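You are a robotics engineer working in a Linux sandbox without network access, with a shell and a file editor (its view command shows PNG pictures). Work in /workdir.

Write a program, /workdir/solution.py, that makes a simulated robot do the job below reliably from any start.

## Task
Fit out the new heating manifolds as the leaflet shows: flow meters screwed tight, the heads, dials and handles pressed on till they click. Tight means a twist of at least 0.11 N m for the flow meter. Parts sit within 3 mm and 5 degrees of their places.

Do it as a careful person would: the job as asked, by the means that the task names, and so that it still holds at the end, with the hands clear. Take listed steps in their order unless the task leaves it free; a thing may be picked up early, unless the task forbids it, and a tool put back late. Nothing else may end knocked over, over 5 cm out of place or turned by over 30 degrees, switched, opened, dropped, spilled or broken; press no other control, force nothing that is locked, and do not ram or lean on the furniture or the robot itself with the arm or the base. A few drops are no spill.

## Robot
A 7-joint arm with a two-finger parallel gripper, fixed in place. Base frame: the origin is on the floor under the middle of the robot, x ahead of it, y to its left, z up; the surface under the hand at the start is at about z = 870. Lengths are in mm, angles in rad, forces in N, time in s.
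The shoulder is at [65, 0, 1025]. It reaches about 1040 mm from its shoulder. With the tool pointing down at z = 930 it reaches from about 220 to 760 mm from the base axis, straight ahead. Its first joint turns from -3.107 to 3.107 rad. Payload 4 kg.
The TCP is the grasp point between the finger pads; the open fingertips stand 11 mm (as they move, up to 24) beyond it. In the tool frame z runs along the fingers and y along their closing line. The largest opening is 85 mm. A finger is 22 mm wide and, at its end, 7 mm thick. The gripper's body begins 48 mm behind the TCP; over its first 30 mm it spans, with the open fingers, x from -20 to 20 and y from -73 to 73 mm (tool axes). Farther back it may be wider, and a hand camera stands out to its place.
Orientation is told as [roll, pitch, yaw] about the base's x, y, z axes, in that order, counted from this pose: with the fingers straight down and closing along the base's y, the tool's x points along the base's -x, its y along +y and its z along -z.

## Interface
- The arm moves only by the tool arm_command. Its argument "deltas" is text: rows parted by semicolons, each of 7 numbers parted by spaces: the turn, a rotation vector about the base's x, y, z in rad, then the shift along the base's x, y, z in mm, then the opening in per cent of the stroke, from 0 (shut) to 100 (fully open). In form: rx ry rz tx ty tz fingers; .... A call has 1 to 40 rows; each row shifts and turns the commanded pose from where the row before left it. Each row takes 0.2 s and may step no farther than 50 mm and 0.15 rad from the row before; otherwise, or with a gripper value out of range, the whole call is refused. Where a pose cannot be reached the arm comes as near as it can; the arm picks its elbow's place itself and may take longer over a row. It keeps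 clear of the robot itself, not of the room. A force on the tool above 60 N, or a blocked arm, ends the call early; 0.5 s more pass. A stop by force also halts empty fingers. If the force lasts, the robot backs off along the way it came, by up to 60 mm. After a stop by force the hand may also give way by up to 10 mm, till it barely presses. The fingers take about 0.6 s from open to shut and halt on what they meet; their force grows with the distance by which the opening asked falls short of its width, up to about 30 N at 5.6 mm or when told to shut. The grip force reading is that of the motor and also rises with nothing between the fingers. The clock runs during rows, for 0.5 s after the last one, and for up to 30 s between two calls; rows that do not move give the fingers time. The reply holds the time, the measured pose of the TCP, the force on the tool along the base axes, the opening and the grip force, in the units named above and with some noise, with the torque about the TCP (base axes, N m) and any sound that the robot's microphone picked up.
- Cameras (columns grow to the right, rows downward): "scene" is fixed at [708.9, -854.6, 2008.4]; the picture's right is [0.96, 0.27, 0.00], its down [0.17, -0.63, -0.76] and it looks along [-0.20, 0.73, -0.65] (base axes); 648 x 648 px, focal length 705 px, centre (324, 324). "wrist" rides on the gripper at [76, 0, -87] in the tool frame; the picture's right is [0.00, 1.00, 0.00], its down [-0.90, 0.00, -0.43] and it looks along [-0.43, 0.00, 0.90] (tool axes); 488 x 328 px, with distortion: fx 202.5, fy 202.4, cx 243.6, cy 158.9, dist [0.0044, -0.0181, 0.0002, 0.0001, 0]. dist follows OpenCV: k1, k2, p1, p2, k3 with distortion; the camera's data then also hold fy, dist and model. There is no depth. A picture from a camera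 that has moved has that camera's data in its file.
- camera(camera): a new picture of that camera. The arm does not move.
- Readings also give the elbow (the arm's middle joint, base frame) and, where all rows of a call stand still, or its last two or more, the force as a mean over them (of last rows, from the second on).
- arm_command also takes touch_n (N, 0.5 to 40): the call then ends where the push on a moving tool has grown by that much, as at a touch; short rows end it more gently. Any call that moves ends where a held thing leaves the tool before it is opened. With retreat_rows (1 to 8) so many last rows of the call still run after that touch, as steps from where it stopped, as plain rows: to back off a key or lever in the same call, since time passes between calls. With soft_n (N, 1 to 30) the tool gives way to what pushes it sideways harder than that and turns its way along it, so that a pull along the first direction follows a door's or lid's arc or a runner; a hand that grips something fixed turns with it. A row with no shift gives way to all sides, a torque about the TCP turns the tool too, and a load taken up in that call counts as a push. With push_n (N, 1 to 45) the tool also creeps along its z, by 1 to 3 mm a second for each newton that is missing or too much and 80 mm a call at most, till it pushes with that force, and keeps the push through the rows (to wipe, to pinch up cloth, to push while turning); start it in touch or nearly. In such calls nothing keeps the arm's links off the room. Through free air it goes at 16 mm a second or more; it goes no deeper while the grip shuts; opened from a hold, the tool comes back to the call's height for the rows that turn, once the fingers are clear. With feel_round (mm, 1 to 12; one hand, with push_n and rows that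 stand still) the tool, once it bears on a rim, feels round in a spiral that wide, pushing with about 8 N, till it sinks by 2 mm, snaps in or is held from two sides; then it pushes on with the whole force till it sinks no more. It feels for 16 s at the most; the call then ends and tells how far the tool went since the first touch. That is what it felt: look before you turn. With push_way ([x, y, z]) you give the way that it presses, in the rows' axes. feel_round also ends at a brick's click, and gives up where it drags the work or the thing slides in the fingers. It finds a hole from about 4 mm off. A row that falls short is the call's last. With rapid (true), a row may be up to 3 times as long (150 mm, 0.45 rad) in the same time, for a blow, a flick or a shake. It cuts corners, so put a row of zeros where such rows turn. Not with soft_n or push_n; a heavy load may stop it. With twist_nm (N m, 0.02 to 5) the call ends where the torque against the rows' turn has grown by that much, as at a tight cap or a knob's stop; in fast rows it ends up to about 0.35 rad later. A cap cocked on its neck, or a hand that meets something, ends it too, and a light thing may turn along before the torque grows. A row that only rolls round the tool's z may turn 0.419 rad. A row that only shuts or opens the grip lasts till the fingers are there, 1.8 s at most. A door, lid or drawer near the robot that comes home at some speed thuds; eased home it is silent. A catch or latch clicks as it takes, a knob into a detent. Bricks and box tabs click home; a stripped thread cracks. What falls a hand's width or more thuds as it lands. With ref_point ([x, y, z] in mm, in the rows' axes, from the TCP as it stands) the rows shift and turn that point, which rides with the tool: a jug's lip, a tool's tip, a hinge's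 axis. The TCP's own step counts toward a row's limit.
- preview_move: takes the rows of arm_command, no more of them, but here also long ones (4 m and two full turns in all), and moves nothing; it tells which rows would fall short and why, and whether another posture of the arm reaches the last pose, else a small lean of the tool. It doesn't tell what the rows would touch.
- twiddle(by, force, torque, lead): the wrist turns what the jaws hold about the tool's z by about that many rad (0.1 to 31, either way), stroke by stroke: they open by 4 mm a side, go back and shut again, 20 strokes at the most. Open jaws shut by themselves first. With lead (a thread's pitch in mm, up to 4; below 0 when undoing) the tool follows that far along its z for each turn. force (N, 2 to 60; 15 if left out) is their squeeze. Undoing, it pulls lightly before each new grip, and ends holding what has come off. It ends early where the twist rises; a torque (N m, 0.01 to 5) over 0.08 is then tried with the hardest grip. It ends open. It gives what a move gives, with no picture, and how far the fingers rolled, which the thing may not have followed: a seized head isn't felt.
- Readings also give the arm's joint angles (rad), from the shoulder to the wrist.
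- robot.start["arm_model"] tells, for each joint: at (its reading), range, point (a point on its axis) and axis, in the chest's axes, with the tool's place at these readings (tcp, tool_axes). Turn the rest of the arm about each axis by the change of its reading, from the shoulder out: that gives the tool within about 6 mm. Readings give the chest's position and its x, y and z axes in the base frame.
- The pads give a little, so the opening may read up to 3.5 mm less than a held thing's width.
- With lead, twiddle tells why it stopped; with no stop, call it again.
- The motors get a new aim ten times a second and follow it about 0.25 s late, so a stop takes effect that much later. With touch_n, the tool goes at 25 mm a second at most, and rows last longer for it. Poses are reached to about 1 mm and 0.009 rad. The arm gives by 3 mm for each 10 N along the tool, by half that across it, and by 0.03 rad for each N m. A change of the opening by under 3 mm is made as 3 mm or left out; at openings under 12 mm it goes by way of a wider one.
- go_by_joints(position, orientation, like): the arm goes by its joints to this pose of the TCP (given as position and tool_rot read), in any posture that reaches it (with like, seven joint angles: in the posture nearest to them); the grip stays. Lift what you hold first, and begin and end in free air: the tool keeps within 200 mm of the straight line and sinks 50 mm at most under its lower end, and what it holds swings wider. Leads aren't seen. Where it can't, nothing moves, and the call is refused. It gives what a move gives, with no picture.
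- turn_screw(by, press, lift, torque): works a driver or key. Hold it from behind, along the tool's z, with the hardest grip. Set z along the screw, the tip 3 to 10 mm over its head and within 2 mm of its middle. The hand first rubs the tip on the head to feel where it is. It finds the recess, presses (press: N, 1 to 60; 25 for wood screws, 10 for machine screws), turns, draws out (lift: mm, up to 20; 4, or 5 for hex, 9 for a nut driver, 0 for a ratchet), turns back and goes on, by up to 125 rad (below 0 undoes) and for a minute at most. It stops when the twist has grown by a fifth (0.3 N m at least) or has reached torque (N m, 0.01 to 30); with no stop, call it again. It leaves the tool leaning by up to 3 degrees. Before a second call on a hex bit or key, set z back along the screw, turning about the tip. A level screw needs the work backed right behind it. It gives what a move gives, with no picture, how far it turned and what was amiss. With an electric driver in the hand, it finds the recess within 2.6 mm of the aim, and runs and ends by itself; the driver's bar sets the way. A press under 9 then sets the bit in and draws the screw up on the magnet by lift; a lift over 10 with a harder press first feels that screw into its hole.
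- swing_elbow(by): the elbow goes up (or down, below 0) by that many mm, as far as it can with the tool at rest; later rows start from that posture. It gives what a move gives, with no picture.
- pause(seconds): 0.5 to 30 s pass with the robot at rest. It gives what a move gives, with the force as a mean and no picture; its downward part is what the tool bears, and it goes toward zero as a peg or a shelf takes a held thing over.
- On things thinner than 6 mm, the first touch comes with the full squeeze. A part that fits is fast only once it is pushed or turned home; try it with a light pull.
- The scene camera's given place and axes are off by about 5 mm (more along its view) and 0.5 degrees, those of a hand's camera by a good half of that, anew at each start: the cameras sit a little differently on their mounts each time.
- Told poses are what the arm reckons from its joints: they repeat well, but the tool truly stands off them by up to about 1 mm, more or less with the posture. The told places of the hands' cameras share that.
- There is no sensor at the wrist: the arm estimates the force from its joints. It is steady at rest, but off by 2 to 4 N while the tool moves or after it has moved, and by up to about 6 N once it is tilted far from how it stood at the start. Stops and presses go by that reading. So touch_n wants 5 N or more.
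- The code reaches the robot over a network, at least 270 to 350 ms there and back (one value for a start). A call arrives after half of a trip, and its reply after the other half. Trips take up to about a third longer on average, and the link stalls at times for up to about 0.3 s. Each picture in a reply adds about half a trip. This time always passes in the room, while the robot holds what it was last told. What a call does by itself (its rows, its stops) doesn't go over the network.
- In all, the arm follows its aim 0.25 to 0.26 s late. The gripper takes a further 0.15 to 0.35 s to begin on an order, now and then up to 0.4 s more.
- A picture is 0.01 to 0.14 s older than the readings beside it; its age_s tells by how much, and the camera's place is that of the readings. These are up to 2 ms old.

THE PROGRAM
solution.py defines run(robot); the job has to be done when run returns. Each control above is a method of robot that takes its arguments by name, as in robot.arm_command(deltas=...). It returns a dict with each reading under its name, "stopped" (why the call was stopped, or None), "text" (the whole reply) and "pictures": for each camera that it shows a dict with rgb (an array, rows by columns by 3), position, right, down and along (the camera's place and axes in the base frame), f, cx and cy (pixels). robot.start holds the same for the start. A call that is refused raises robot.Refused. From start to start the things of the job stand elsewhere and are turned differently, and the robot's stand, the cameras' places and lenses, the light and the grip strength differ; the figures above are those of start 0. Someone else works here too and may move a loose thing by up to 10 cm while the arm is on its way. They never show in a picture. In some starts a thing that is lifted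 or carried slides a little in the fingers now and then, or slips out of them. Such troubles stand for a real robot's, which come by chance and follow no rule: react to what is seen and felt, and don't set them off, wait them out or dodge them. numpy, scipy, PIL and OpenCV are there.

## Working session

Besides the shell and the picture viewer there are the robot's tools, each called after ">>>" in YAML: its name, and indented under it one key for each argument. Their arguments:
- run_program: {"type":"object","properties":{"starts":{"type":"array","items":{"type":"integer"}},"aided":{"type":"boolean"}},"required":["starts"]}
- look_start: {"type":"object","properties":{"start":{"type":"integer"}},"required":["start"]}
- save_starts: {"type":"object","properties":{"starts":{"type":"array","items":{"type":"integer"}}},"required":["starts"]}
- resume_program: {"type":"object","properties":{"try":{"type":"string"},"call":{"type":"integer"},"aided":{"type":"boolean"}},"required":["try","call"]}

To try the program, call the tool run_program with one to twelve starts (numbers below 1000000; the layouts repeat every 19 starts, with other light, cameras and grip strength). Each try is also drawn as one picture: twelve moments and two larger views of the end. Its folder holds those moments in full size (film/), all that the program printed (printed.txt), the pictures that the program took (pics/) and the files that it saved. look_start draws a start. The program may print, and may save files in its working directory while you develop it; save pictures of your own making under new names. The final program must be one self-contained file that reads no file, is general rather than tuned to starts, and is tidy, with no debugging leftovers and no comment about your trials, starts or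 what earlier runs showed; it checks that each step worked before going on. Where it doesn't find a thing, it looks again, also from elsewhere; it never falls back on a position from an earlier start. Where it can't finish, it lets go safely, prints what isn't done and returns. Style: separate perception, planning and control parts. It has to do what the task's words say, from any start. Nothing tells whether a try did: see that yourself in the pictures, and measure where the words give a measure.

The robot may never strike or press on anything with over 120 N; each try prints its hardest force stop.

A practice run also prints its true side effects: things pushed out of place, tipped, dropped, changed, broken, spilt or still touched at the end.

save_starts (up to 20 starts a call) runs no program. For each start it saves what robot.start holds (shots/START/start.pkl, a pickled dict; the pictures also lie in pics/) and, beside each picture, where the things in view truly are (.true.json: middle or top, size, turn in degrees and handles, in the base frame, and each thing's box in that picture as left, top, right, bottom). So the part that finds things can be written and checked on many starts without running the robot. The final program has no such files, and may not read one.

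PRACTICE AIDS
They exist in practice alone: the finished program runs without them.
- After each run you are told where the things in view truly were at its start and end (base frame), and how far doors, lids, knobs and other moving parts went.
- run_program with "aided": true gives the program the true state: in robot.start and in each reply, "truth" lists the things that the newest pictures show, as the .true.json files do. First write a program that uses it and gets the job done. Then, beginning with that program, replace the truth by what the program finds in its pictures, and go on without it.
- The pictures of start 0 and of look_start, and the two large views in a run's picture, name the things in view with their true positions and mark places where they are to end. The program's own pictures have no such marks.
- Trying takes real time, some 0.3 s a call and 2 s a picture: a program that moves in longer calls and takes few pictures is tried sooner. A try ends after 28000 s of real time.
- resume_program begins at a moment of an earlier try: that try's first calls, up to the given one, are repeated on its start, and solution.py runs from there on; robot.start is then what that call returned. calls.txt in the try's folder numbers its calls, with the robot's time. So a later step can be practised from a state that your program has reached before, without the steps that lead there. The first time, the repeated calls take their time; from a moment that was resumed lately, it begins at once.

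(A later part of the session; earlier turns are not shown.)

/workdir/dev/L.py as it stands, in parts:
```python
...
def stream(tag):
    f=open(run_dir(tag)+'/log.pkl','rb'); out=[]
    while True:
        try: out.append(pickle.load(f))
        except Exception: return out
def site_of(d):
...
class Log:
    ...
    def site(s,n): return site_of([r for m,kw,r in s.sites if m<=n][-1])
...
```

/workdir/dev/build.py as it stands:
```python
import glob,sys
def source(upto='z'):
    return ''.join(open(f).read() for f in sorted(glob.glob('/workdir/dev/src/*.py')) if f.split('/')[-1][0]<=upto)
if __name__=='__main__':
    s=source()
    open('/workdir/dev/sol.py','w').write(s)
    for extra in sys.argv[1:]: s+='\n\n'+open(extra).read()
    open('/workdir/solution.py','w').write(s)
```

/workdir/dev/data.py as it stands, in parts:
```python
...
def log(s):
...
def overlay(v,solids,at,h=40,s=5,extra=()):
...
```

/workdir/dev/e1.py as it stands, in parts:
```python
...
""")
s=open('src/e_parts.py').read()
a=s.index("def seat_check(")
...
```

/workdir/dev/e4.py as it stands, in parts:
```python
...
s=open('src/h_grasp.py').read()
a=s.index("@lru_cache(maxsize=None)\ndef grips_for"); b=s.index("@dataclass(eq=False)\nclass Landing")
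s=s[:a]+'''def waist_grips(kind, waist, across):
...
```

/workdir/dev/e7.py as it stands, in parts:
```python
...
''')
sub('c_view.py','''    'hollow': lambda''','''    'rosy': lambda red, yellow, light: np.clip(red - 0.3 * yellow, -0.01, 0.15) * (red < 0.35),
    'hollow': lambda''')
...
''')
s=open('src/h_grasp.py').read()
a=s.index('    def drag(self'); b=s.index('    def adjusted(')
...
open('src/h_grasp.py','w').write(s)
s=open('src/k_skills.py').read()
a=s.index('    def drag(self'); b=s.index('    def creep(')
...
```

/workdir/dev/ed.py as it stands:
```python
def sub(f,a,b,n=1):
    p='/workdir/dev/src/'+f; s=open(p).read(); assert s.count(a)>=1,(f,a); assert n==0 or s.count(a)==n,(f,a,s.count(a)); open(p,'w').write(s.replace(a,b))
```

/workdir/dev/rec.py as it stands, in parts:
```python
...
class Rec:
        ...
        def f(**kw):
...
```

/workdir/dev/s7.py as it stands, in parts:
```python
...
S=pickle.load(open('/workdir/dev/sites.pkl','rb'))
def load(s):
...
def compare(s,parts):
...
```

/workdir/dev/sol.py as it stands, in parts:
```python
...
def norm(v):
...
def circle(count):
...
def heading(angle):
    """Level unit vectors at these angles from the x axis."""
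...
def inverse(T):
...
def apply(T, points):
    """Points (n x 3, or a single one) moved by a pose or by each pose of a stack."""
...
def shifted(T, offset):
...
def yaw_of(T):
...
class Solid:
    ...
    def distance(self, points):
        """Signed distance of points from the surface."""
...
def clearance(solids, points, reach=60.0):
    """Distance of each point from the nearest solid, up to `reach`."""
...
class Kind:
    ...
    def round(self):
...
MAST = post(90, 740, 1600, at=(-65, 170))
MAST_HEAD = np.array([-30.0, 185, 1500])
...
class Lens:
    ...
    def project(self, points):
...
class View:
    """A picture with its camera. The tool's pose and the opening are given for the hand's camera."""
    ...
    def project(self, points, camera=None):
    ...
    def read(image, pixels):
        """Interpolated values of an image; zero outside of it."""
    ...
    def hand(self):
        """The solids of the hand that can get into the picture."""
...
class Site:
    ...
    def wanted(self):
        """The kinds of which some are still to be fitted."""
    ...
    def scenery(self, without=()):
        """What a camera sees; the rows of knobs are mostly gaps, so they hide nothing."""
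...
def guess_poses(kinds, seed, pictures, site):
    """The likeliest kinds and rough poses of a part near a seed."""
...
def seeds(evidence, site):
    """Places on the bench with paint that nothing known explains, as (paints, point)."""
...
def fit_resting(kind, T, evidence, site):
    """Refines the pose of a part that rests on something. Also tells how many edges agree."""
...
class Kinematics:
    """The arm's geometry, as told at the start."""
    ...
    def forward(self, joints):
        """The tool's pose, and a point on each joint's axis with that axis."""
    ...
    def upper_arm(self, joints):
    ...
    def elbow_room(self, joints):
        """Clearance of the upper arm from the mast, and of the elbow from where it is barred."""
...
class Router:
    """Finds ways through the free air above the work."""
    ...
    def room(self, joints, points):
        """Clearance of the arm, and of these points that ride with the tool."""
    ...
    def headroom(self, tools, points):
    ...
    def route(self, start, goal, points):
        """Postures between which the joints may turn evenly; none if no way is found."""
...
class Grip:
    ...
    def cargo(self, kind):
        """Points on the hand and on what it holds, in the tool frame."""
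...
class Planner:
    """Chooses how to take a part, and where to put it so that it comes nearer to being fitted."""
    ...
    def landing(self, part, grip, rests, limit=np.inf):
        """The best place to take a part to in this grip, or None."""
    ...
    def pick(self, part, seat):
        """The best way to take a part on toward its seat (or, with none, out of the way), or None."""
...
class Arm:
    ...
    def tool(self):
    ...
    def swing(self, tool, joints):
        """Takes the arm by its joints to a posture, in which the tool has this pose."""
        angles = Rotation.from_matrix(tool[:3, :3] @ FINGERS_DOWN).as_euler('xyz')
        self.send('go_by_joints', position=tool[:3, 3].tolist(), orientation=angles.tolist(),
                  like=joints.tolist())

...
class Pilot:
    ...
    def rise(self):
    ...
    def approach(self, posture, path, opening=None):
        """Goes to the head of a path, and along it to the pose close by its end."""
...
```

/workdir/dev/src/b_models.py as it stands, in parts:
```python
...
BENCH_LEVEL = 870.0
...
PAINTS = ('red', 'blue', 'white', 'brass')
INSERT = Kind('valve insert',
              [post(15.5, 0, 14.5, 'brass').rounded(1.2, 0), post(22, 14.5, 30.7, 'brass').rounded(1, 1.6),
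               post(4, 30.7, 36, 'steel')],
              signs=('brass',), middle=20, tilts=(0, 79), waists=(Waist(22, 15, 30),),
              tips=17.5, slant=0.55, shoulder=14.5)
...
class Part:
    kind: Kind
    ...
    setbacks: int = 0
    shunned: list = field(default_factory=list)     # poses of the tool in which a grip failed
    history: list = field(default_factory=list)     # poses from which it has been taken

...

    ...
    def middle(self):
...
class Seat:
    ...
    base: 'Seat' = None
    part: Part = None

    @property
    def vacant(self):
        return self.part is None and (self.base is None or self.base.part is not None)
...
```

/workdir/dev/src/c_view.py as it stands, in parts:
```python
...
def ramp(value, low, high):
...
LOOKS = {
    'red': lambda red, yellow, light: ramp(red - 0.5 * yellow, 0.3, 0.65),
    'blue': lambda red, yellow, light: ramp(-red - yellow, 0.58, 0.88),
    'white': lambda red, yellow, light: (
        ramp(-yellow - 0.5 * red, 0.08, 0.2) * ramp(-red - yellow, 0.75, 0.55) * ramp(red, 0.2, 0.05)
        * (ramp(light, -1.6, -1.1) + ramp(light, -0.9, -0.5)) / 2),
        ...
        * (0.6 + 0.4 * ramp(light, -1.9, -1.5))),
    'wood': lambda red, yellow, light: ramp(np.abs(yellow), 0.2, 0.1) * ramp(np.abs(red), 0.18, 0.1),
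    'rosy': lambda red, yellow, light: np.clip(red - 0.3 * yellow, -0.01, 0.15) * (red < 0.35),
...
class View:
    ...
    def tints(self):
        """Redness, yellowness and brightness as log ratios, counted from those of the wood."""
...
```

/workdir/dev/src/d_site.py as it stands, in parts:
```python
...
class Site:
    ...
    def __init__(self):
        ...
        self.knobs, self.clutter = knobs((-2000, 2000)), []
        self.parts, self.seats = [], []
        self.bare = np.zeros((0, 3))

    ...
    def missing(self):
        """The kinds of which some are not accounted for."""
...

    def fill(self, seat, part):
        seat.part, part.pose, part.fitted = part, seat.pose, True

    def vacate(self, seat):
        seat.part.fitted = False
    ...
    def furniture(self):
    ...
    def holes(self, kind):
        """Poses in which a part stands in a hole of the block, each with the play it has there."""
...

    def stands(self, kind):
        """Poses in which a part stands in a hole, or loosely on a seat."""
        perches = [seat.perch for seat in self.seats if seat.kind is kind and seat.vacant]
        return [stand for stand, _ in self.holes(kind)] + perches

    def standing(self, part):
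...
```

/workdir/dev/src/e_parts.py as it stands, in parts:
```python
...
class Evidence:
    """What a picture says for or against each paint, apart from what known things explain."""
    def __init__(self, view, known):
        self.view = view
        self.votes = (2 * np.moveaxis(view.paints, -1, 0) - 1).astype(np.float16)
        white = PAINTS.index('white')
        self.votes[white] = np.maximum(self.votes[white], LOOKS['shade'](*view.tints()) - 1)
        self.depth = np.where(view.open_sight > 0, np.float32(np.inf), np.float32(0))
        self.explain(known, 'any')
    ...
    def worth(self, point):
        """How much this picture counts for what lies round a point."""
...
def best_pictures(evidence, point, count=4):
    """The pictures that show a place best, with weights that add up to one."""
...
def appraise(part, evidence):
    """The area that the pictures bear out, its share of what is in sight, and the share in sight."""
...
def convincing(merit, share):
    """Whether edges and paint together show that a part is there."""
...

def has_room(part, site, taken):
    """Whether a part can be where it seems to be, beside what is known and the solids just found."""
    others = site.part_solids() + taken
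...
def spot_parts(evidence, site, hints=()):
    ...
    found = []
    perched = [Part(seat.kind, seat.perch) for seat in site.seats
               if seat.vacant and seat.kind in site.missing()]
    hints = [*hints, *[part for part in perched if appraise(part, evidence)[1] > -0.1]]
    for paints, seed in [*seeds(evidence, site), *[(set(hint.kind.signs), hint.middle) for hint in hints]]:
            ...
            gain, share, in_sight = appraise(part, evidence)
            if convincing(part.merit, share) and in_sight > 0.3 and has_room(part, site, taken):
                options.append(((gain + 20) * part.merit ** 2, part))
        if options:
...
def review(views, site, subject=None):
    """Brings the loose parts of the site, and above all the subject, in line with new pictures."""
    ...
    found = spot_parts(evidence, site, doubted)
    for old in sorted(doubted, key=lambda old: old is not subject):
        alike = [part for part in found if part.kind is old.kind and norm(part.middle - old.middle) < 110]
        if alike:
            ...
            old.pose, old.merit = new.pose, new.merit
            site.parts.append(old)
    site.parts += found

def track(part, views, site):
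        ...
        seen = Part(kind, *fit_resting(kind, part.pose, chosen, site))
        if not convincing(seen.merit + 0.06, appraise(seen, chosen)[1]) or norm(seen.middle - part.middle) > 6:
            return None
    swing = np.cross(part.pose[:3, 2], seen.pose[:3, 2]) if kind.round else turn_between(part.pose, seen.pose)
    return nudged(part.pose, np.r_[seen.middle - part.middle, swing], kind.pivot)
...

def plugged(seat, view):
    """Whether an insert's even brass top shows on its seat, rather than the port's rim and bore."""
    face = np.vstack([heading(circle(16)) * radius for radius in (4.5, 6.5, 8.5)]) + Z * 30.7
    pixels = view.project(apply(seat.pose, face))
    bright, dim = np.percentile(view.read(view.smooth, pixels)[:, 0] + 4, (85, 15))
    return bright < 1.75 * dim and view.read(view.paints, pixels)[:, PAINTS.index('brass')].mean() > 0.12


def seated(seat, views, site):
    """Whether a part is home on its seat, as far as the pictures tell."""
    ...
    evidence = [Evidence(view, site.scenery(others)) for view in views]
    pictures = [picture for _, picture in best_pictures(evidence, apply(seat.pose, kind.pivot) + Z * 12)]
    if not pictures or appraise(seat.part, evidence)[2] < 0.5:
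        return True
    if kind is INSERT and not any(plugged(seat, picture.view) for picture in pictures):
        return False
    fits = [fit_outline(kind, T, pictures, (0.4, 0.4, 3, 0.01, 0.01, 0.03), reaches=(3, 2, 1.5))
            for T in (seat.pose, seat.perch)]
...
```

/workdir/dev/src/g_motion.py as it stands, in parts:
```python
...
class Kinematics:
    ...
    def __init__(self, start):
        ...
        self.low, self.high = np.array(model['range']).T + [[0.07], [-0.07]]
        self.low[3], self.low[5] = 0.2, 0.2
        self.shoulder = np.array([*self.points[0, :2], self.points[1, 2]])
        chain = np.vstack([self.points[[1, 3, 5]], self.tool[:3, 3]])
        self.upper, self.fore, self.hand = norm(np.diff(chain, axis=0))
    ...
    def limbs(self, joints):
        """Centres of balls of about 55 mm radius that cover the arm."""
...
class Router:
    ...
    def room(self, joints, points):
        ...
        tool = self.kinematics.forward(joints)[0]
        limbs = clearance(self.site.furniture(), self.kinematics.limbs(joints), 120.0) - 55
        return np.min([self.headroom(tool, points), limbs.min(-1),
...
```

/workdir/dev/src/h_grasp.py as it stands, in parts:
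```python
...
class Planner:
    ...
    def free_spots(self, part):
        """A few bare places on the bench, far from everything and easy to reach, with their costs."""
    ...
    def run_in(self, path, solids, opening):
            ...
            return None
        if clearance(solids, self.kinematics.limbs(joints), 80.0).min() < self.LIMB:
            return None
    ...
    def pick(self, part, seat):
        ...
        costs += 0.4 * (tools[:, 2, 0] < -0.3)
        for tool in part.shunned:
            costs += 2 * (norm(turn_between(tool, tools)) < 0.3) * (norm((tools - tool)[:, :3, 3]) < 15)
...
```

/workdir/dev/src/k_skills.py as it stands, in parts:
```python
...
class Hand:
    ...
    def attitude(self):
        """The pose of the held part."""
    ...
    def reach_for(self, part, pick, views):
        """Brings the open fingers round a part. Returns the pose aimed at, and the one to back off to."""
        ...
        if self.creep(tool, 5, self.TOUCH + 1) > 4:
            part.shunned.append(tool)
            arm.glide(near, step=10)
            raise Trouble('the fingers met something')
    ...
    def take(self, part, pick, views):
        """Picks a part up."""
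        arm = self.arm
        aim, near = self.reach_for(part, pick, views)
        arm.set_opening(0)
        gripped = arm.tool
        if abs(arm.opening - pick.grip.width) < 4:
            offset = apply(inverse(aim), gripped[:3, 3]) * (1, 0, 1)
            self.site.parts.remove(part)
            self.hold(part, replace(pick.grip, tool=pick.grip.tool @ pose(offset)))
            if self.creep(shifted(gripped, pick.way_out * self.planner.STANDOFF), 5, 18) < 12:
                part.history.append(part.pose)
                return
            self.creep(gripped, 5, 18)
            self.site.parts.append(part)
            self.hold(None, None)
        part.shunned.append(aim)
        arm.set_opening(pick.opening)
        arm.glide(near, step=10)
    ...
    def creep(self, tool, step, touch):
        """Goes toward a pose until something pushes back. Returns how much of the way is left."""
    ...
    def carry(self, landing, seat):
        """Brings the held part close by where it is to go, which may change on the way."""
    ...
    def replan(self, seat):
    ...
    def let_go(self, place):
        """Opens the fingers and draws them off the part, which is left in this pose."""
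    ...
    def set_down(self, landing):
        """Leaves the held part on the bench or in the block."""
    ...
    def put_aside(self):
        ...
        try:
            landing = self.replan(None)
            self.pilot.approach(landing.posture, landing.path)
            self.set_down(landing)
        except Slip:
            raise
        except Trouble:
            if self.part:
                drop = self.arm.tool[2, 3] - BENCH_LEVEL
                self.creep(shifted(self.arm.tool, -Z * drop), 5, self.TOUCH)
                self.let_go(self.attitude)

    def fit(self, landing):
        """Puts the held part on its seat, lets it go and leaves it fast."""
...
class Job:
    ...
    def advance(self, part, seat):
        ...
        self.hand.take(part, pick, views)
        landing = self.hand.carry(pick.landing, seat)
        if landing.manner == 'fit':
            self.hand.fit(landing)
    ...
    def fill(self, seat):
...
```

```bash
cd /workdir/dev; export OMP_NUM_THREADS=1; cat > t3.py <<'E'
from L import *
L=Log('20_19'); nn,kw,r=[s for s in L.sites if s[1]['tag']=='pick' and s[0]<=670][-1]; site=site_of(r); p=site.parts[kw['part']]
kin=Kinematics(L.start); ro=Router(kin,site); pl=Planner(kin,site,ro)
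k=pl.pick(p,site.seats[kw['seat']]); print(k.cost,k.landing.posture.round(2), 'shoulder in M',apply(inverse(site.manifold),kin.shoulder).round(), 'yaw',yaw_of(site.manifold))
pts=k.grip.cargo(p.kind); site.parts.remove(p)
for n in range(679,684):
    q=np.array(L.calls[n][2]['joint angles']); T=kin.forward(q)[0]
    print(n,q,'room',ro.room(q,pts).round(1),'head',ro.headroom(T,pts).round(1),'elbow',kin.elbow_room(q).round(1),L.calls[n][2]['elbow'],T[:3,3].round())
g=k.landing.posture; print('goal room',ro.room(g,pts),kin.elbow_room(g),kin.shoulder+kin.upper_arm(g),kin.forward(g)[0][:3,3].round())
ref=np.array(L.calls[684][1]['like']); print('refused',ref.round(2),kin.elbow_room(ref),kin.shoulder+kin.upper_arm(ref),kin.forward(ref)[0][:3,3].round())
q=np.array(L.calls[683][2]['joint angles'])
print(ro.room(np.linspace(q,g,12),pts).round(0))
print(kin.elbow_room(np.linspace(q,g,12)).round(0))
print(ro.route(q,g,pts))
E
python t3.py
```

```text
9.941686177797635 [2.97 0.69 0.72 2.1  0.95 1.13 0.66] shoulder in M [-341.  -65.  154.] yaw 0.7867895978614189
679 [ 0.859  0.236 -0.019  1.808  0.131  0.702 -0.281] room 25.2 head 25.2 elbow 30.8 [128.1, 71.0, 1434.0] [ 397.  367. 1007.]
680 [ 0.967 -0.03  -0.15   1.974  0.274  0.66  -0.086] room 30.0 head 30.0 elbow 49.0 [56.9, -13.9, 1444.9] [ 297.  373. 1072.]
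681 [ 1.279 -0.302 -0.059  2.143  0.387  0.613  0.148] room 30.0 head 30.0 elbow 148.1 [29.0, -121.9, 1426.0] [ 210.  352. 1117.]
682 [ 1.555 -0.569 -0.045  2.311  0.564  0.585  0.3  ] room 30.0 head 30.0 elbow 229.6 [62.1, -227.2, 1379.1] [ 140.  314. 1141.]
683 [ 1.81  -0.415  0.091  2.14   0.463  0.698  0.606] room 30.0 head 30.0 elbow 207.3 [105.1, -162.9, 1409.9] [  97.  359. 1146.]
goal room 28.67624370066835 45.49417606463274 [-202.65612039   46.94673354 1350.30213803] [  24.  386. 1013.]
refused [ 2.13 -0.27  0.25  1.97  0.41  0.83  0.86] 152.93693521722167 [ 118.08886199  -93.54432189 1430.92747416] [  36.  395. 1144.]
[ 30.  30.  30.  30.  30.   9.  -6. -14. -14.  -7.   8.  29.]
[207. 174. 132.  90.  48.  11. -19. -32. -22.   7.  30.  45.]
[array([2.85675127, 0.00805228, 0.62194248, 1.71675303, 0.67471246,
       1.186451  , 1.4862354 ]), array([2.96506942, 0.68658027, 0.71823672, 2.09745734, 0.95139709,
       1.13123617, 0.65875013])]
```

```bash
cd /workdir/dev; export OMP_NUM_THREADS=1; cat > t4.py <<'E'
from L import *
import gc
rows=[]
for d in sorted(glob.glob('/workdir/runs/01[4-9]_*')+glob.glob('/workdir/runs/02*_*')):
    t=d.split('/')[-1].replace('_start','_')
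    if not os.path.exists(d+'/log.pkl'): continue
    L=Log(t); kin=Kinematics(L.start)
    Q=[(n,r['joint angles'],0) for n,(name,kw,r) in L.calls.items() if not isinstance(r,str) and 'joint angles' in r]
    Q+=[(n,kw['like'],1) for n,(name,kw,r) in L.calls.items() if isinstance(r,str) and name=='go_by_joints']
    if not Q: continue
    q=np.array([x[1] for x in Q]); ref=np.array([x[2] for x in Q])>0
    T,P,_=kin.forward(q); fore=np.linspace(P[:,3],P[:,5],8); hand=np.linspace(P[:,5],T[:,:3,3],6)
    dh=norm(fore-MAST_HEAD).min(0); dm=MAST.distance(fore).min(0); dw=MAST.distance(hand).min(0)
    print(t,'q1',q[~ref,0].min().round(2),q[~ref,0].max().round(2),'n>2',(q[~ref,0]>2).sum(),'fore-head %.0f fore-post %.0f hand-post %.0f'%(dh[~ref].min(),dm[~ref].min(),dw[~ref].min()),'REF',[(Q[i][0],round(q[i,0],2),round(q[i,1],2),round(dh[i]),round(dm[i]),round(float(kin.elbow_room(q[i])))) for i in np.flatnonzero(ref)][:4],flush=True)
    del L; gc.collect()
E
python t4.py
```

```text
014_1 q1 -1.42 1.15 n>2 0 fore-head 202 fore-post 148 hand-post 374 REF []
014_12 q1 -0.74 0.76 n>2 0 fore-head 211 fore-post 154 hand-post 348 REF []
014_14 q1 -1.63 0.86 n>2 0 fore-head 216 fore-post 160 hand-post 294 REF []
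014_2 q1 -1.37 1.72 n>2 0 fore-head 148 fore-post 52 hand-post 177 REF [(202, np.float64(-0.96), np.float64(-0.3), 114, 38, -57), (204, np.float64(-0.96), np.float64(-0.3), 114, 38, -57)]
014_4 q1 -1.5 1.52 n>2 0 fore-head 171 fore-post 106 hand-post 272 REF []
014_9 q1 -1.62 1.63 n>2 0 fore-head 146 fore-post 60 hand-post 208 REF []
017_0 q1 -0.79 1.98 n>2 0 fore-head 119 fore-post 49 hand-post 130 REF [(147, np.float64(1.73), np.float64(0.55), 135, 62, -38), (148, np.float64(1.72), np.float64(0.53), 132, 63, -41), (149, np.float64(1.71), np.float64(0.52), 130, 63, -43), (150, np.float64(1.91), np.float64(0.39), 101, 21, -70)]
017_1 q1 -1.42 1.32 n>2 0 fore-head 204 fore-post 147 hand-post 352 REF []
017_10 q1 -1.74 1.62 n>2 0 fore-head 169 fore-post 104 hand-post 157 REF [(3, np.float64(-0.7), np.float64(-0.2), 149, 85, -23), (5, np.float64(-0.73), np.float64(-0.31), 128, 44, -46), (6, np.float64(-0.71), np.float64(-0.24), 140, 70, -33)]
017_11 q1 -1.52 1.69 n>2 0 fore-head 146 fore-post 103 hand-post 218 REF []
017_12 q1 -1.6 1.47 n>2 0 fore-head 168 fore-post 115 hand-post 270 REF []
017_14 q1 -1.63 1.58 n>2 0 fore-head 147 fore-post 107 hand-post 218 REF []
017_17 q1 -1.5 1.36 n>2 0 fore-head 185 fore-post 134 hand-post 190 REF []
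017_5 q1 -1.35 1.57 n>2 0 fore-head 183 fore-post 121 hand-post 268 REF []
019_0 q1 -0.79 1.7 n>2 0 fore-head 147 fore-post 71 hand-post 125 REF []
019_10 q1 -1.74 1.61 n>2 0 fore-head 191 fore-post 130 hand-post 145 REF []
019_12 q1 -1.59 1.47 n>2 0 fore-head 205 fore-post 143 hand-post 269 REF []
019_17 q1 -1.6 1.37 n>2 0 fore-head 193 fore-post 131 hand-post 242 REF []
019_3 q1 -1.77 1.49 n>2 0 fore-head 194 fore-post 141 hand-post 224 REF []
019_6 q1 -2.23 0.55 n>2 0 fore-head 193 fore-post 145 hand-post 378 REF []
019_7 q1 -0.67 1.81 n>2 0 fore-head 160 fore-post 76 hand-post 91 REF []
019_8 q1 -1.46 1.41 n>2 0 fore-head 161 fore-post 135 hand-post 237 REF []
020_19 q1 -0.79 1.81 n>2 0 fore-head 165 fore-post 70 hand-post 70 REF [(684, np.float64(2.13), np.float64(-0.27), 124, 45, 153)]
020_27 q1 -1.46 1.51 n>2 0 fore-head 191 fore-post 142 hand-post 273 REF []
020_28 q1 -1.63 1.48 n>2 0 fore-head 198 fore-post 141 hand-post 216 REF []
020_32 q1 -1.72 1.5 n>2 0 fore-head 190 fore-post 121 hand-post 186 REF []
020_34 q1 -1.64 1.46 n>2 0 fore-head 180 fore-post 142 hand-post 173 REF []
020_35 q1 -1.64 1.59 n>2 0 fore-head 181 fore-post 138 hand-post 182 REF []
020_36 q1 -1.5 1.36 n>2 0 fore-head 180 fore-post 133 hand-post 281 REF []
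020_37 q1 -1.79 1.55 n>2 0 fore-head 188 fore-post 131 hand-post 198 REF []
```

```bash
cd /workdir/dev; export OMP_NUM_THREADS=1; python - <<'E'
from ed import sub
sub('src/g_motion.py',"""        self.low[3], self.low[5] = 0.2, 0.2
""","""        self.low[3], self.low[5] = 0.2, 0.2
        self.high[0] = 1.95     # the mast is in the way beyond
""")
sub('src/g_motion.py',"limbs = clearance(self.site.furniture(), self.kinematics.limbs(joints), 120.0) - 55","limbs = clearance(self.site.furniture() + [MAST], self.kinematics.limbs(joints), 120.0) - 55")
sub('src/h_grasp.py',"if clearance(solids, self.kinematics.limbs(joints), 80.0).min() < self.LIMB:","if clearance(solids + [MAST], self.kinematics.limbs(joints), 80.0).min() < self.LIMB:")
sub('src/k_skills.py','''        try:
            landing = self.replan(None)
            self.pilot.approach(landing.posture, landing.path)
            self.set_down(landing)
        except Slip:
            raise
        except Trouble:
            if self.part:
                drop = self.arm.tool[2, 3] - BENCH_LEVEL
                self.creep(shifted(self.arm.tool, -Z * drop), 5, self.TOUCH)
                self.let_go(self.attitude)
''','''        arm = self.arm
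        for _ in range(3):
            with suppress(Trouble):
                landing = self.replan(None)
                self.pilot.approach(landing.posture, landing.path)
                self.set_down(landing)
            if not arm.holding:
                return
        self.pilot.rise()
        ways = self.planner.free_spots(self.part)[0] - self.attitude[:3, 3]
        way = min(ways, key=norm, default=-Z * (arm.tool[2, 3] - BENCH_LEVEL))
        self.creep(shifted(arm.tool, way * (1, 1, 0)), 20, 2 * self.TOUCH)
        self.creep(shifted(arm.tool, Z * (way[2] - 40)), 5, self.TOUCH)
        self.let_go(self.attitude)
''')
# shun every grip that has been tried
sub('src/k_skills.py',"""            part.shunned.append(tool)
""","")
sub('src/k_skills.py',"""        part.shunned.append(aim)
""","")
sub('src/k_skills.py',"""        arm = self.arm
        aim, near = self.reach_for(part, pick, views)
""","""        arm = self.arm
        part.tried.append(pick.path[2])
        aim, near = self.reach_for(part, pick, views)
""")
sub('src/b_models.py',"shunned: list = field(default_factory=list)     # poses of the tool in which a grip failed","tried: list = field(default_factory=list)       # poses of the tool in which it has been gone for")
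sub('src/h_grasp.py',"for tool in part.shunned:","for tool in part.tried:")
# track: clear edges will do where the paint is in deep shade
sub('src/e_parts.py','''        if not convincing(seen.merit + 0.06, appraise(seen, chosen)[1]) or norm(seen.middle - part.middle) > 6:
            return None
''','''        shows = seen.merit > 0.5 or convincing(seen.merit + 0.06, appraise(seen, chosen)[1])
        if not shows or norm(seen.middle - part.middle) > 6:
            return None
''')
# identity of parts that were lost sight of
sub('src/e_parts.py','''    for old in sorted(doubted, key=lambda old: old is not subject):
''','''    site.astray = sorted(doubted, key=lambda old: old is not subject) + site.astray
    for old in list(site.astray):
''')
sub('src/e_parts.py','''            site.parts.append(old)
''','''            site.astray.remove(old)
            site.parts.append(old)
''')
sub('src/d_site.py',"        self.parts, self.seats = [], []\n","        self.parts, self.astray, self.seats = [], [], []\n")
# perches only where a part has been brought
sub('src/b_models.py',"""    part: Part = None

""","""    part: Part = None
    visited: bool = False

""")
sub('src/d_site.py','''        """Poses in which a part stands in a hole, or loosely on a seat."""
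        perches = [seat.perch for seat in self.seats if seat.kind is kind and seat.vacant]
        return [stand for stand, _ in self.holes(kind)] + perches
''','''        """Poses in which a part stands in a hole, or loosely on a seat."""
        return [stand for stand, _ in self.holes(kind)] + self.perches(kind)
''')
sub('src/d_site.py','''    def stands(self, kind):
''','''    def perches(self, kind):
        """Poses in which a part may have been left loose on a seat."""
        return [seat.perch for seat in self.seats if seat.kind is kind and seat.vacant and seat.visited]

    def stands(self, kind):
''')
sub('src/e_parts.py','''    perched = [Part(seat.kind, seat.perch) for seat in site.seats
               if seat.vacant and seat.kind in site.missing()]
''','''    perched = [Part(kind, perch) for kind in site.missing() for perch in site.perches(kind)]
''')
sub('src/d_site.py','''    def fill(self, seat, part):
''','''    def fill(self, seat, part):
        self.parts = [other for other in self.parts
                      if other is part or other.fitted or norm((other.pose - seat.pose)[:3, 3]) > 12]
''')
sub('src/k_skills.py','''        landing = self.hand.carry(pick.landing, seat)
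''','''        if pick.landing.manner == 'fit':
            seat.visited = True
        landing = self.hand.carry(pick.landing, seat)
''')
E
grep -n "TROUBLE\|MOVED\|ROUND\|SEARCH\|NONE\|SHOVE\|END\|setup" ../runs/020_start35/trace.txt | cut -c1-220; cat s7.py
```

```text
1:48 111s setup 9s [-132.2 -100.2] clutter [[-99, 571]] 667 missing ['flow meter', 'blue dial'] 15 head[173,-539,20] t90 m0.44; red handle[-104,231,14] t177 m0.49
69:427 915s   TROUBLE in advance Trouble the valve head is not where it was at [-119, -250, 142] []
116:711 1847s SEARCH blue dial 
117:746 1918s SEARCH blue dial blue dial[-122,58,20] t90 m0.78
169:935 2309s END cpu 72 []
from data import *
import time
S=pickle.load(open('/workdir/dev/sites.pkl','rb'))
def load(s):
    sc,vs,st=survey(s); M,B,c=S[s]
    for v in vs: v.correct(c)
    site=Site(); site.place(M); site.block=B
    return site,vs,st
def short(k): return {'valve insert':'insert','valve head':'head','flow meter':'meter'}.get(k,k.split()[-1]).replace('thermometer','dial')
def centre(p):
    z=p.kind.hull[:,2]; return apply(p.pose,Z*(z.min()+z.max())/2)
def compare(s,parts):
    T=[t for t in truth(s) if 'size' in t and short(t['name']) in ('insert','head','meter','dial','handle')]
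    used=set(); msg=[]; E=[]
    for t in T:
        c=[(norm(centre(p)-t['centre']),i) for i,p in enumerate(parts) if short(p.kind.name)==short(t['name'])]
        d,i=min(c) if c else (999,0)
        if d>25: msg.append(f"MISS {short(t['name'])}{apply(inverse(S[s][0]),t['centre']).round()}"); continue
        used.add(i); p=parts[i]; dt=np.degrees(p.tilt)-t['tilt']; E.append((d,p.merit))
        if d>4.5 or p.merit<.45 or abs(dt)>10: msg.append(f"{short(t['name'])}{apply(inverse(S[s][0]),t['centre']).round()} d{d:.0f} tilt{np.degrees(p.tilt):.0f}/{t['tilt']} {p.merit:.2f}")
    for i,p in enumerate(parts):
        if i not in used: msg.append(f"GHOST {p.kind.name}{apply(inverse(S[s][0]),p.middle).round()} {p.merit:.2f}")
    E=np.array(E)
    return f'med {np.median(E[:,0]):.1f} minmerit {E[:,1].min():.2f} '+'; '.join(msg)
if __name__=='__main__':
  out={}
  for s in eval(sys.argv[1]):
    site,vs,st=load(s); t=time.time()
    ev=[Evidence(v,site.scenery()) for v in vs]; t1=time.time()
    site.parts=spot_parts(ev,site); out[s]=[(p.kind.name,p.pose) for p in site.parts]
    print(s,'%.1f+%.1fs'%(t1-t,time.time()-t1),compare(s,site.parts))
  pickle.dump(out,open('/workdir/dev/found%s.pkl'%(sys.argv[2:]+[''])[0],'wb'))Traceback (most recent call last):
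  File "<stdin>", line 2, in <module>
  File "/workdir/dev/ed.py", line 2, in sub
    p='/workdir/dev/src/'+f; s=open(p).read(); assert s.count(a)>=1,(f,a); assert n==0 or s.count(a)==n,(f,a,s.count(a)); open(p,'w').write(s.replace(a,b))
                               ~~~~^^^
FileNotFoundError: [Errno 2] No such file or directory: '/workdir/dev/src/src/g_motion.py'
```

```bash
cd /workdir/dev; export OMP_NUM_THREADS=1; python - <<'E'
from ed import sub
sub('g_motion.py',"""        self.low[3], self.low[5] = 0.2, 0.2
""","""        self.low[3], self.low[5] = 0.2, 0.2
        self.high[0] = 1.95     # the mast is in the way beyond
""")
sub('g_motion.py',"limbs = clearance(self.site.furniture(), self.kinematics.limbs(joints), 120.0) - 55","limbs = clearance(self.site.furniture() + [MAST], self.kinematics.limbs(joints), 120.0) - 55")
sub('h_grasp.py',"if clearance(solids, self.kinematics.limbs(joints), 80.0).min() < self.LIMB:","if clearance(solids + [MAST], self.kinematics.limbs(joints), 80.0).min() < self.LIMB:")
sub('k_skills.py','''        try:
            landing = self.replan(None)
            self.pilot.approach(landing.posture, landing.path)
            self.set_down(landing)
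        except Slip:
            raise
        except Trouble:
            if self.part:
                drop = self.arm.tool[2, 3] - BENCH_LEVEL
                self.creep(shifted(self.arm.tool, -Z * drop), 5, self.TOUCH)
                self.let_go(self.attitude)
''','''        arm = self.arm
        for _ in range(3):
            with suppress(Trouble):
                landing = self.replan(None)
                self.pilot.approach(landing.posture, landing.path)
                self.set_down(landing)
            if not arm.holding:
                return
        self.pilot.rise()
        ways = self.planner.free_spots(self.part)[0] - self.attitude[:3, 3]
        way = min(ways, key=norm, default=-Z * (arm.tool[2, 3] - BENCH_LEVEL))
        self.creep(shifted(arm.tool, way * (1, 1, 0)), 20, 2 * self.TOUCH)
        self.creep(shifted(arm.tool, Z * (way[2] - 40)), 5, self.TOUCH)
        self.let_go(self.attitude)
''')
sub('k_skills.py',"""            part.shunned.append(tool)
""","")
sub('k_skills.py',"""        part.shunned.append(aim)
""","")
sub('k_skills.py',"""        arm = self.arm
        aim, near = self.reach_for(part, pick, views)
""","""        arm = self.arm
        part.tried.append(pick.path[2])
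        aim, near = self.reach_for(part, pick, views)
""")
sub('b_models.py',"shunned: list = field(default_factory=list)     # poses of the tool in which a grip failed","tried: list = field(default_factory=list)       # poses of the tool in which it has been gone for")
sub('h_grasp.py',"for tool in part.shunned:","for tool in part.tried:")
sub('e_parts.py','''        if not convincing(seen.merit + 0.06, appraise(seen, chosen)[1]) or norm(seen.middle - part.middle) > 6:
            return None
''','''        shows = seen.merit > 0.5 or convincing(seen.merit + 0.06, appraise(seen, chosen)[1])
        if not shows or norm(seen.middle - part.middle) > 6:
            return None
''')
sub('e_parts.py','''    for old in sorted(doubted, key=lambda old: old is not subject):
''','''    site.astray = sorted(doubted, key=lambda old: old is not subject) + site.astray
    for old in list(site.astray):
''')
sub('e_parts.py','''            site.parts.append(old)
''','''            site.astray.remove(old)
            site.parts.append(old)
''')
sub('d_site.py',"        self.parts, self.seats = [], []\n","        self.parts, self.astray, self.seats = [], [], []\n")
sub('b_models.py',"""    part: Part = None

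""","""    part: Part = None
    visited: bool = False

""")
sub('d_site.py','''        """Poses in which a part stands in a hole, or loosely on a seat."""
        perches = [seat.perch for seat in self.seats if seat.kind is kind and seat.vacant]
        return [stand for stand, _ in self.holes(kind)] + perches
''','''        """Poses in which a part stands in a hole, or loosely on a seat."""
        return [stand for stand, _ in self.holes(kind)] + self.perches(kind)
''')
sub('d_site.py','''    def stands(self, kind):
''','''    def perches(self, kind):
        """Poses in which a part may have been left loose on a seat."""
        return [seat.perch for seat in self.seats if seat.kind is kind and seat.vacant and seat.visited]

    def stands(self, kind):
''')
sub('e_parts.py','''    perched = [Part(seat.kind, seat.perch) for seat in site.seats
               if seat.vacant and seat.kind in site.missing()]
''','''    perched = [Part(kind, perch) for kind in site.missing() for perch in site.perches(kind)]
''')
sub('d_site.py','''    def fill(self, seat, part):
''','''    def fill(self, seat, part):
        self.parts = [other for other in self.parts
                      if other is part or other.fitted or norm((other.pose - seat.pose)[:3, 3]) > 12]
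''')
sub('k_skills.py','''        landing = self.hand.carry(pick.landing, seat)
''','''        if seat and pick.grip.fitting:
            seat.visited = True
        landing = self.hand.carry(pick.landing, seat)
''')
sub('e_parts.py','''def plugged(seat, view):
    """Whether an insert's even brass top shows on its seat, rather than the port's rim and bore."""
    face = np.vstack([heading(circle(16)) * radius for radius in (4.5, 6.5, 8.5)]) + Z * 30.7
    pixels = view.project(apply(seat.pose, face))
    bright, dim = np.percentile(view.read(view.smooth, pixels)[:, 0] + 4, (85, 15))
    return bright < 1.75 * dim and view.read(view.paints, pixels)[:, PAINTS.index('brass')].mean() > 0.12


''','')
sub('e_parts.py','''def has_room(part, site, taken):
''','''def empty_port(part, pictures):
    """Whether what seems an insert in a port shows that port's rim and bore, not an even brass top."""
    if part.kind is not INSERT or part.middle[2] < BENCH_LEVEL + 70:
        return False
    face = np.vstack([heading(circle(16)) * radius for radius in (4.5, 6.5, 8.5)]) + Z * 30.7
    for view in (picture.view for _, picture in pictures):
        pixels = view.project(apply(part.pose, face))
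        bright, dim = np.percentile(view.read(view.smooth, pixels)[:, 0] + 4, (85, 15))
        if bright < 1.75 * dim and view.read(view.paints, pixels)[:, PAINTS.index('brass')].mean() > 0.12:
            return False
    return True


def has_room(part, site, taken):
''')
sub('e_parts.py','''            if convincing(part.merit, share) and in_sight > 0.3 and has_room(part, site, taken):
''','''            if (convincing(part.merit, share) and in_sight > 0.3 and has_room(part, site, taken)
                    and not empty_port(part, pictures)):
''')
sub('e_parts.py','''    pictures = [picture for _, picture in best_pictures(evidence, apply(seat.pose, kind.pivot) + Z * 12)]
    if not pictures or appraise(seat.part, evidence)[2] < 0.5:
        return True
    if kind is INSERT and not any(plugged(seat, picture.view) for picture in pictures):
        return False
''','''    best = best_pictures(evidence, apply(seat.pose, kind.pivot) + Z * 12)
    if not best or appraise(seat.part, evidence)[2] < 0.5:
        return True
    if empty_port(seat.part, best):
        return False
    pictures = [picture for _, picture in best]
''')
E
python build.py rec.py; cat > t5.py <<'E'
from L import *
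# setup detection on a logged run: list what is found
L=Log(sys.argv[1]); nn,kw,r=L.sites[0]; site=site_of(r); site.parts=[]
vs=[L.view(n) for n in L.pics if n<=nn]; print([n for n in L.pics if n<=nn])
Mi=inverse(site.manifold)
T={}
for n in range(1,nn+1):
    name,kw,r=L.calls[n]
    if name=='camera':
        for t in r.get('truth') or []:
            if 'centre' in t: T[t['name']+str(np.round(t['centre'],-1))]=t
review(vs,site)
ims=[]
for t in T.values():
    if not any(w in t['name'] for w in ('insert','head','meter','dial','handle')): continue
    d=min(norm(p.middle-t['centre']) for p in site.parts)
    if d>20: print('MISS',t['name'],apply(Mi,t['centre']).round(),t.get('tilt')); c=np.array(t['centre'],float); best=sorted(vs,key=lambda v:-Evidence(v,[]).worth(c))[:3]; ims+=[overlay(v,[],c,50,4) for v in best]
for p in site.parts:
    if min(norm(p.middle-t['centre']) for t in T.values())>20: print('GHOST',p.kind.name,apply(Mi,p.middle).round(),p.merit); best=sorted(vs,key=lambda v:-Evidence(v,[]).worth(p.middle))[:3]; ims+=[overlay(v,p.solids,p.middle,50,4) for v in best]
if ims: cv2.imwrite('/workdir/dev/a.png',np.vstack([np.hstack(ims[i:i+3]) for i in range(0,len(ims),3)]))
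E
python t5.py 20_35
```

```text
[4, 7, 13, 17, 20, 25, 27, 29, 31, 33, 35, 40, 42, 44, 46, 48]
MISS dial thermometer [-113.   58.   20.] 90
```

View /workdir/dev/a.png

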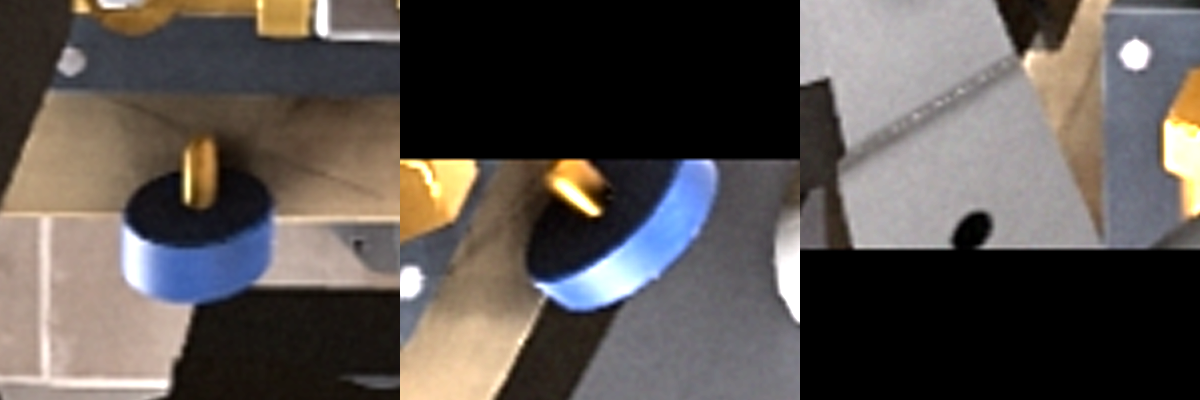

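```bash
cd /workdir/dev; export OMP_NUM_THREADS=1; cat > mk_setups.py <<'E'
from L import *
import gc
os.makedirs('setups',exist_ok=True)
for d in sorted(glob.glob('/workdir/runs/01[4-9]_*')+glob.glob('/workdir/runs/0[2-9]*_*')):
    t=d.split('/')[-1].replace('_start','_')
    if not os.path.exists(d+'/log.pkl') or os.path.exists(f'setups/{t}.pkl'): continue
    L=Log(t)
    if not L.sites or L.sites[0][1]['tag']!='setup': continue
    nn,kw,r=L.sites[0]
    pickle.dump((int(t.split('_')[1])%19,r,[L.pics[n] for n in L.pics if n<=nn],L.correction),open(f'setups/{t}.pkl','wb'))
    del L; gc.collect()
E
python mk_setups.py; ls setups | wc -l; cat > t6.py <<'E'
from L import *
import s7
from multiprocessing import Pool
def one(f):
    s,r,pics,c=pickle.load(open(f,'rb')); site=site_of(r); site.parts=[]
    vs=[View(*p,c) for p in pics]; review(vs,site)
    M0=s7.S[s][0]; A=M0@inverse(site.manifold)
    for p in site.parts: p.pose=A@p.pose
    return f[7:-4]+' '+s7.compare(s,site.parts)
if __name__=='__main__':
    with Pool(2) as P:
        for x in P.imap(one,sorted(glob.glob('setups/*.pkl'))): print(x,flush=True)
E
time python t6.py
```

```text
30
014_1 med 1.8 minmerit 0.68 
014_12 med 1.4 minmerit 0.48 
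014_14 med 1.1 minmerit 0.74 
014_2 med 0.8 minmerit 0.66 
014_4 med 1.5 minmerit 0.67 GHOST blue dial[ -82. -830.   19.] 0.38
014_9 med 1.3 minmerit 0.78 
017_0 med 1.9 minmerit 0.44 head[ 151. -448.   19.] d3 tilt90/90 0.44
017_1 med 2.0 minmerit 0.64 
017_10 med 2.4 minmerit 0.66 
017_11 med 0.6 minmerit 0.63 
017_12 med 1.4 minmerit 0.73 MISS meter[-72. 100.  24.]; GHOST red dial[-67.  85.  26.] 0.46
017_14 med 1.1 minmerit 0.70 
017_17 med 1.2 minmerit 0.60 
017_5 med 1.6 minmerit 0.70 
019_0 med 1.6 minmerit 0.42 head[ 151. -448.   19.] d3 tilt90/90 0.42
019_10 med 1.9 minmerit 0.53 
019_12 med 1.2 minmerit 0.73 MISS meter[-72. 100.  24.]; GHOST red dial[-67.  84.  25.] 0.48
019_17 med 1.2 minmerit 0.63 
019_3 med 1.1 minmerit 0.81 
019_6 med 0.9 minmerit 0.78 
019_7 med 1.5 minmerit 0.70 
019_8 med 1.9 minmerit 0.78 
020_19 med 1.3 minmerit 0.77 
020_27 med 2.0 minmerit 0.78 
020_28 med 1.0 minmerit 0.51 
020_32 med 1.1 minmerit 0.45 handle[  69. -339.    7.] d4 tilt2/90 0.45
020_34 med 1.1 minmerit 0.64 GHOST red handle[ 179. -276.    8.] 0.92
020_35 med 1.5 minmerit 0.44 MISS meter[-105.  221.   12.]; head[ 175. -538.   19.] d4 tilt90/90 0.44; MISS dial[-111.   59.   19.]; GHOST red handle[-105.  230.   12.] 0.38
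020_36 med 1.0 minmerit 0.67 
020_37 med 0.9 minmerit 0.63 
real	1m41.179s
user	3m15.476s
sys	0m2.055s
```

```bash
cd /workdir/dev; export OMP_NUM_THREADS=1; cp src/e_parts.py /tmp/e_parts.bak; python - <<'E'
from ed import sub
sub('e_parts.py','''        self.votes = (2 * np.moveaxis(view.paints, -1, 0) - 1).astype(np.float16)
        white = PAINTS.index('white')
        self.votes[white] = np.maximum(self.votes[white], LOOKS['shade'](*view.tints()) - 1)
''','''        tints, white = view.tints(), PAINTS.index('white')
        self.votes = np.maximum(2 * np.moveaxis(view.paints, -1, 0), LOOKS['gloom'](*tints)).astype(np.float16) - 1
        self.votes[white] = np.maximum(self.votes[white], LOOKS['shade'](*tints) - 1)
''')
sub('c_view.py','''    'wood': lambda''','''    'gloom': lambda red, yellow, light: 0.7 * ramp(light, -1.1, -1.6),
    'wood': lambda''')
E
python build.py rec.py; time python t6.py | grep "MISS\|GHOST\|tilt"; python t1.py 20_19 | head -6
```

```text
014_4 med 1.5 minmerit 0.67 GHOST blue dial[ -82. -830.   19.] 0.38
017_0 med 1.9 minmerit 0.44 head[ 151. -448.   19.] d3 tilt90/90 0.44
019_0 med 1.5 minmerit 0.42 head[ 151. -448.   19.] d3 tilt90/90 0.42
019_12 med 1.2 minmerit 0.74 MISS meter[-72. 100.  24.]; GHOST red dial[-66.  84.  25.] 0.47
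020_32 med 1.1 minmerit 0.45 handle[  69. -339.    7.] d4 tilt2/90 0.45
020_34 med 1.1 minmerit 0.66 GHOST red handle[ 179. -276.    8.] 0.92
020_35 med 1.5 minmerit 0.44 head[ 175. -538.   19.] d4 tilt90/90 0.44; MISS dial[-111.   59.   19.]
20_19 175 valve insert True [[0.67, 0.0, 0.94, 2.2], [0.86, -0.0, 0.93, 2.6]]
20_19 179 valve insert True [[0.61, 0.0, 0.94, 2.4], [0.74, -0.06, 0.93, 2.1]]
20_19 303 valve head False [[0.0, -0.95, 1.0, 0.0], [0.37, -0.31, 1.0, 0.3]]
20_19 456 valve head True [[0.57, -0.29, 1.0, 0.3], [0.72, 0.35, 1.0, 0.1]]
20_19 468 valve head True [[0.61, -0.31, 1.0, 0.3], [0.74, 0.35, 1.0, 0.0]]
20_19 480 valve head True [[0.59, -0.32, 1.0, 0.3], [0.75, 0.34, 1.0, 0.1]]
real	1m39.101s
user	3m9.886s
sys	0m2.530s
Traceback (most recent call last):
  File "/workdir/dev/t1.py", line 22, in <module>
    if not ok or out[0][0]<0.5 or out[0][1]<0.1: print(tag,m,p.kind.name,ok,np.array(out).tolist(),flush=True)
                                                 ~~~~~^^^^^^^^^^^^^^^^^^^^^^^^^^^^^^^^^^^^^^^^^^^^^^^^^^^^^^^^
BrokenPipeError: [Errno 32] Broken pipe
Exception ignored on flushing sys.stdout:
BrokenPipeError: [Errno 32] Broken pipe
```

```bash
cd /workdir/dev; export OMP_NUM_THREADS=1; cat > t7.py <<'E'
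from L import *
s,r,pics,c=pickle.load(open(f'setups/{sys.argv[1]}.pkl','rb')); site=site_of(r); site.parts=[]
vs=[View(*p,c) for p in pics]; at=apply(site.manifold,eval(sys.argv[2])); Mi=inverse(site.manifold)
ev=[Evidence(v,site.scenery()) for v in vs]; ims=[]
for paints,seed in seeds(ev,site):
    if norm((seed-at)[:2])>35: continue
    P=best_pictures(ev,seed); print(paints,apply(Mi,seed).round(),[(round(w,2),ev.index(p)) for w,p in P])
    kinds=[k for k in site.wanted() if paints&set(k.signs)]
    for kind,T in guess_poses(kinds,seed,P,site):
        p=Part(kind,*fit_resting(kind,T,ev,site)); a=appraise(p,ev)
        print('  ',kind.name,apply(Mi,p.middle).round(),round(np.degrees(p.tilt)),round(p.merit,2),np.round(a,2),has_room(p,site,[]))
        ims.append([overlay(x.view,p.solids,p.middle,50,3) for w,x in (P*4)[:4]])
if ims: cv2.imwrite('/workdir/dev/a.png',np.vstack([np.hstack(x) for x in ims[:4]]))
E
python t7.py 020_35 "(-120,59,19)"; python t7.py 019_12 "(-72,100,24)"
```

```text
{'blue', 'brass'} [-121.   60.   20.] [(np.float64(0.32), 3), (np.float64(0.26), 9), (np.float64(0.24), 4), (np.float64(0.18), 10)]
{'white', 'red'} [-74.  81.  32.] [(np.float64(0.35), 9), (np.float64(0.32), 3), (np.float64(0.19), 0), (np.float64(0.15), 2)]
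   red dial [-66.  84.  25.] 52 0.47 [305.3    0.43   0.63] True
   blue dial [-66.  84.  25.] 52 0.44 [192.84   0.27   0.63] True
{'white', 'red', 'brass'} [-70. 108.  19.] [(np.float64(0.36), 5), (np.float64(0.31), 9), (np.float64(0.17), 4), (np.float64(0.16), 8)]
   flow meter [-72. 108.  26.] 98 0.87 [6.6791e+02 6.4000e-01 7.6000e-01] True
```

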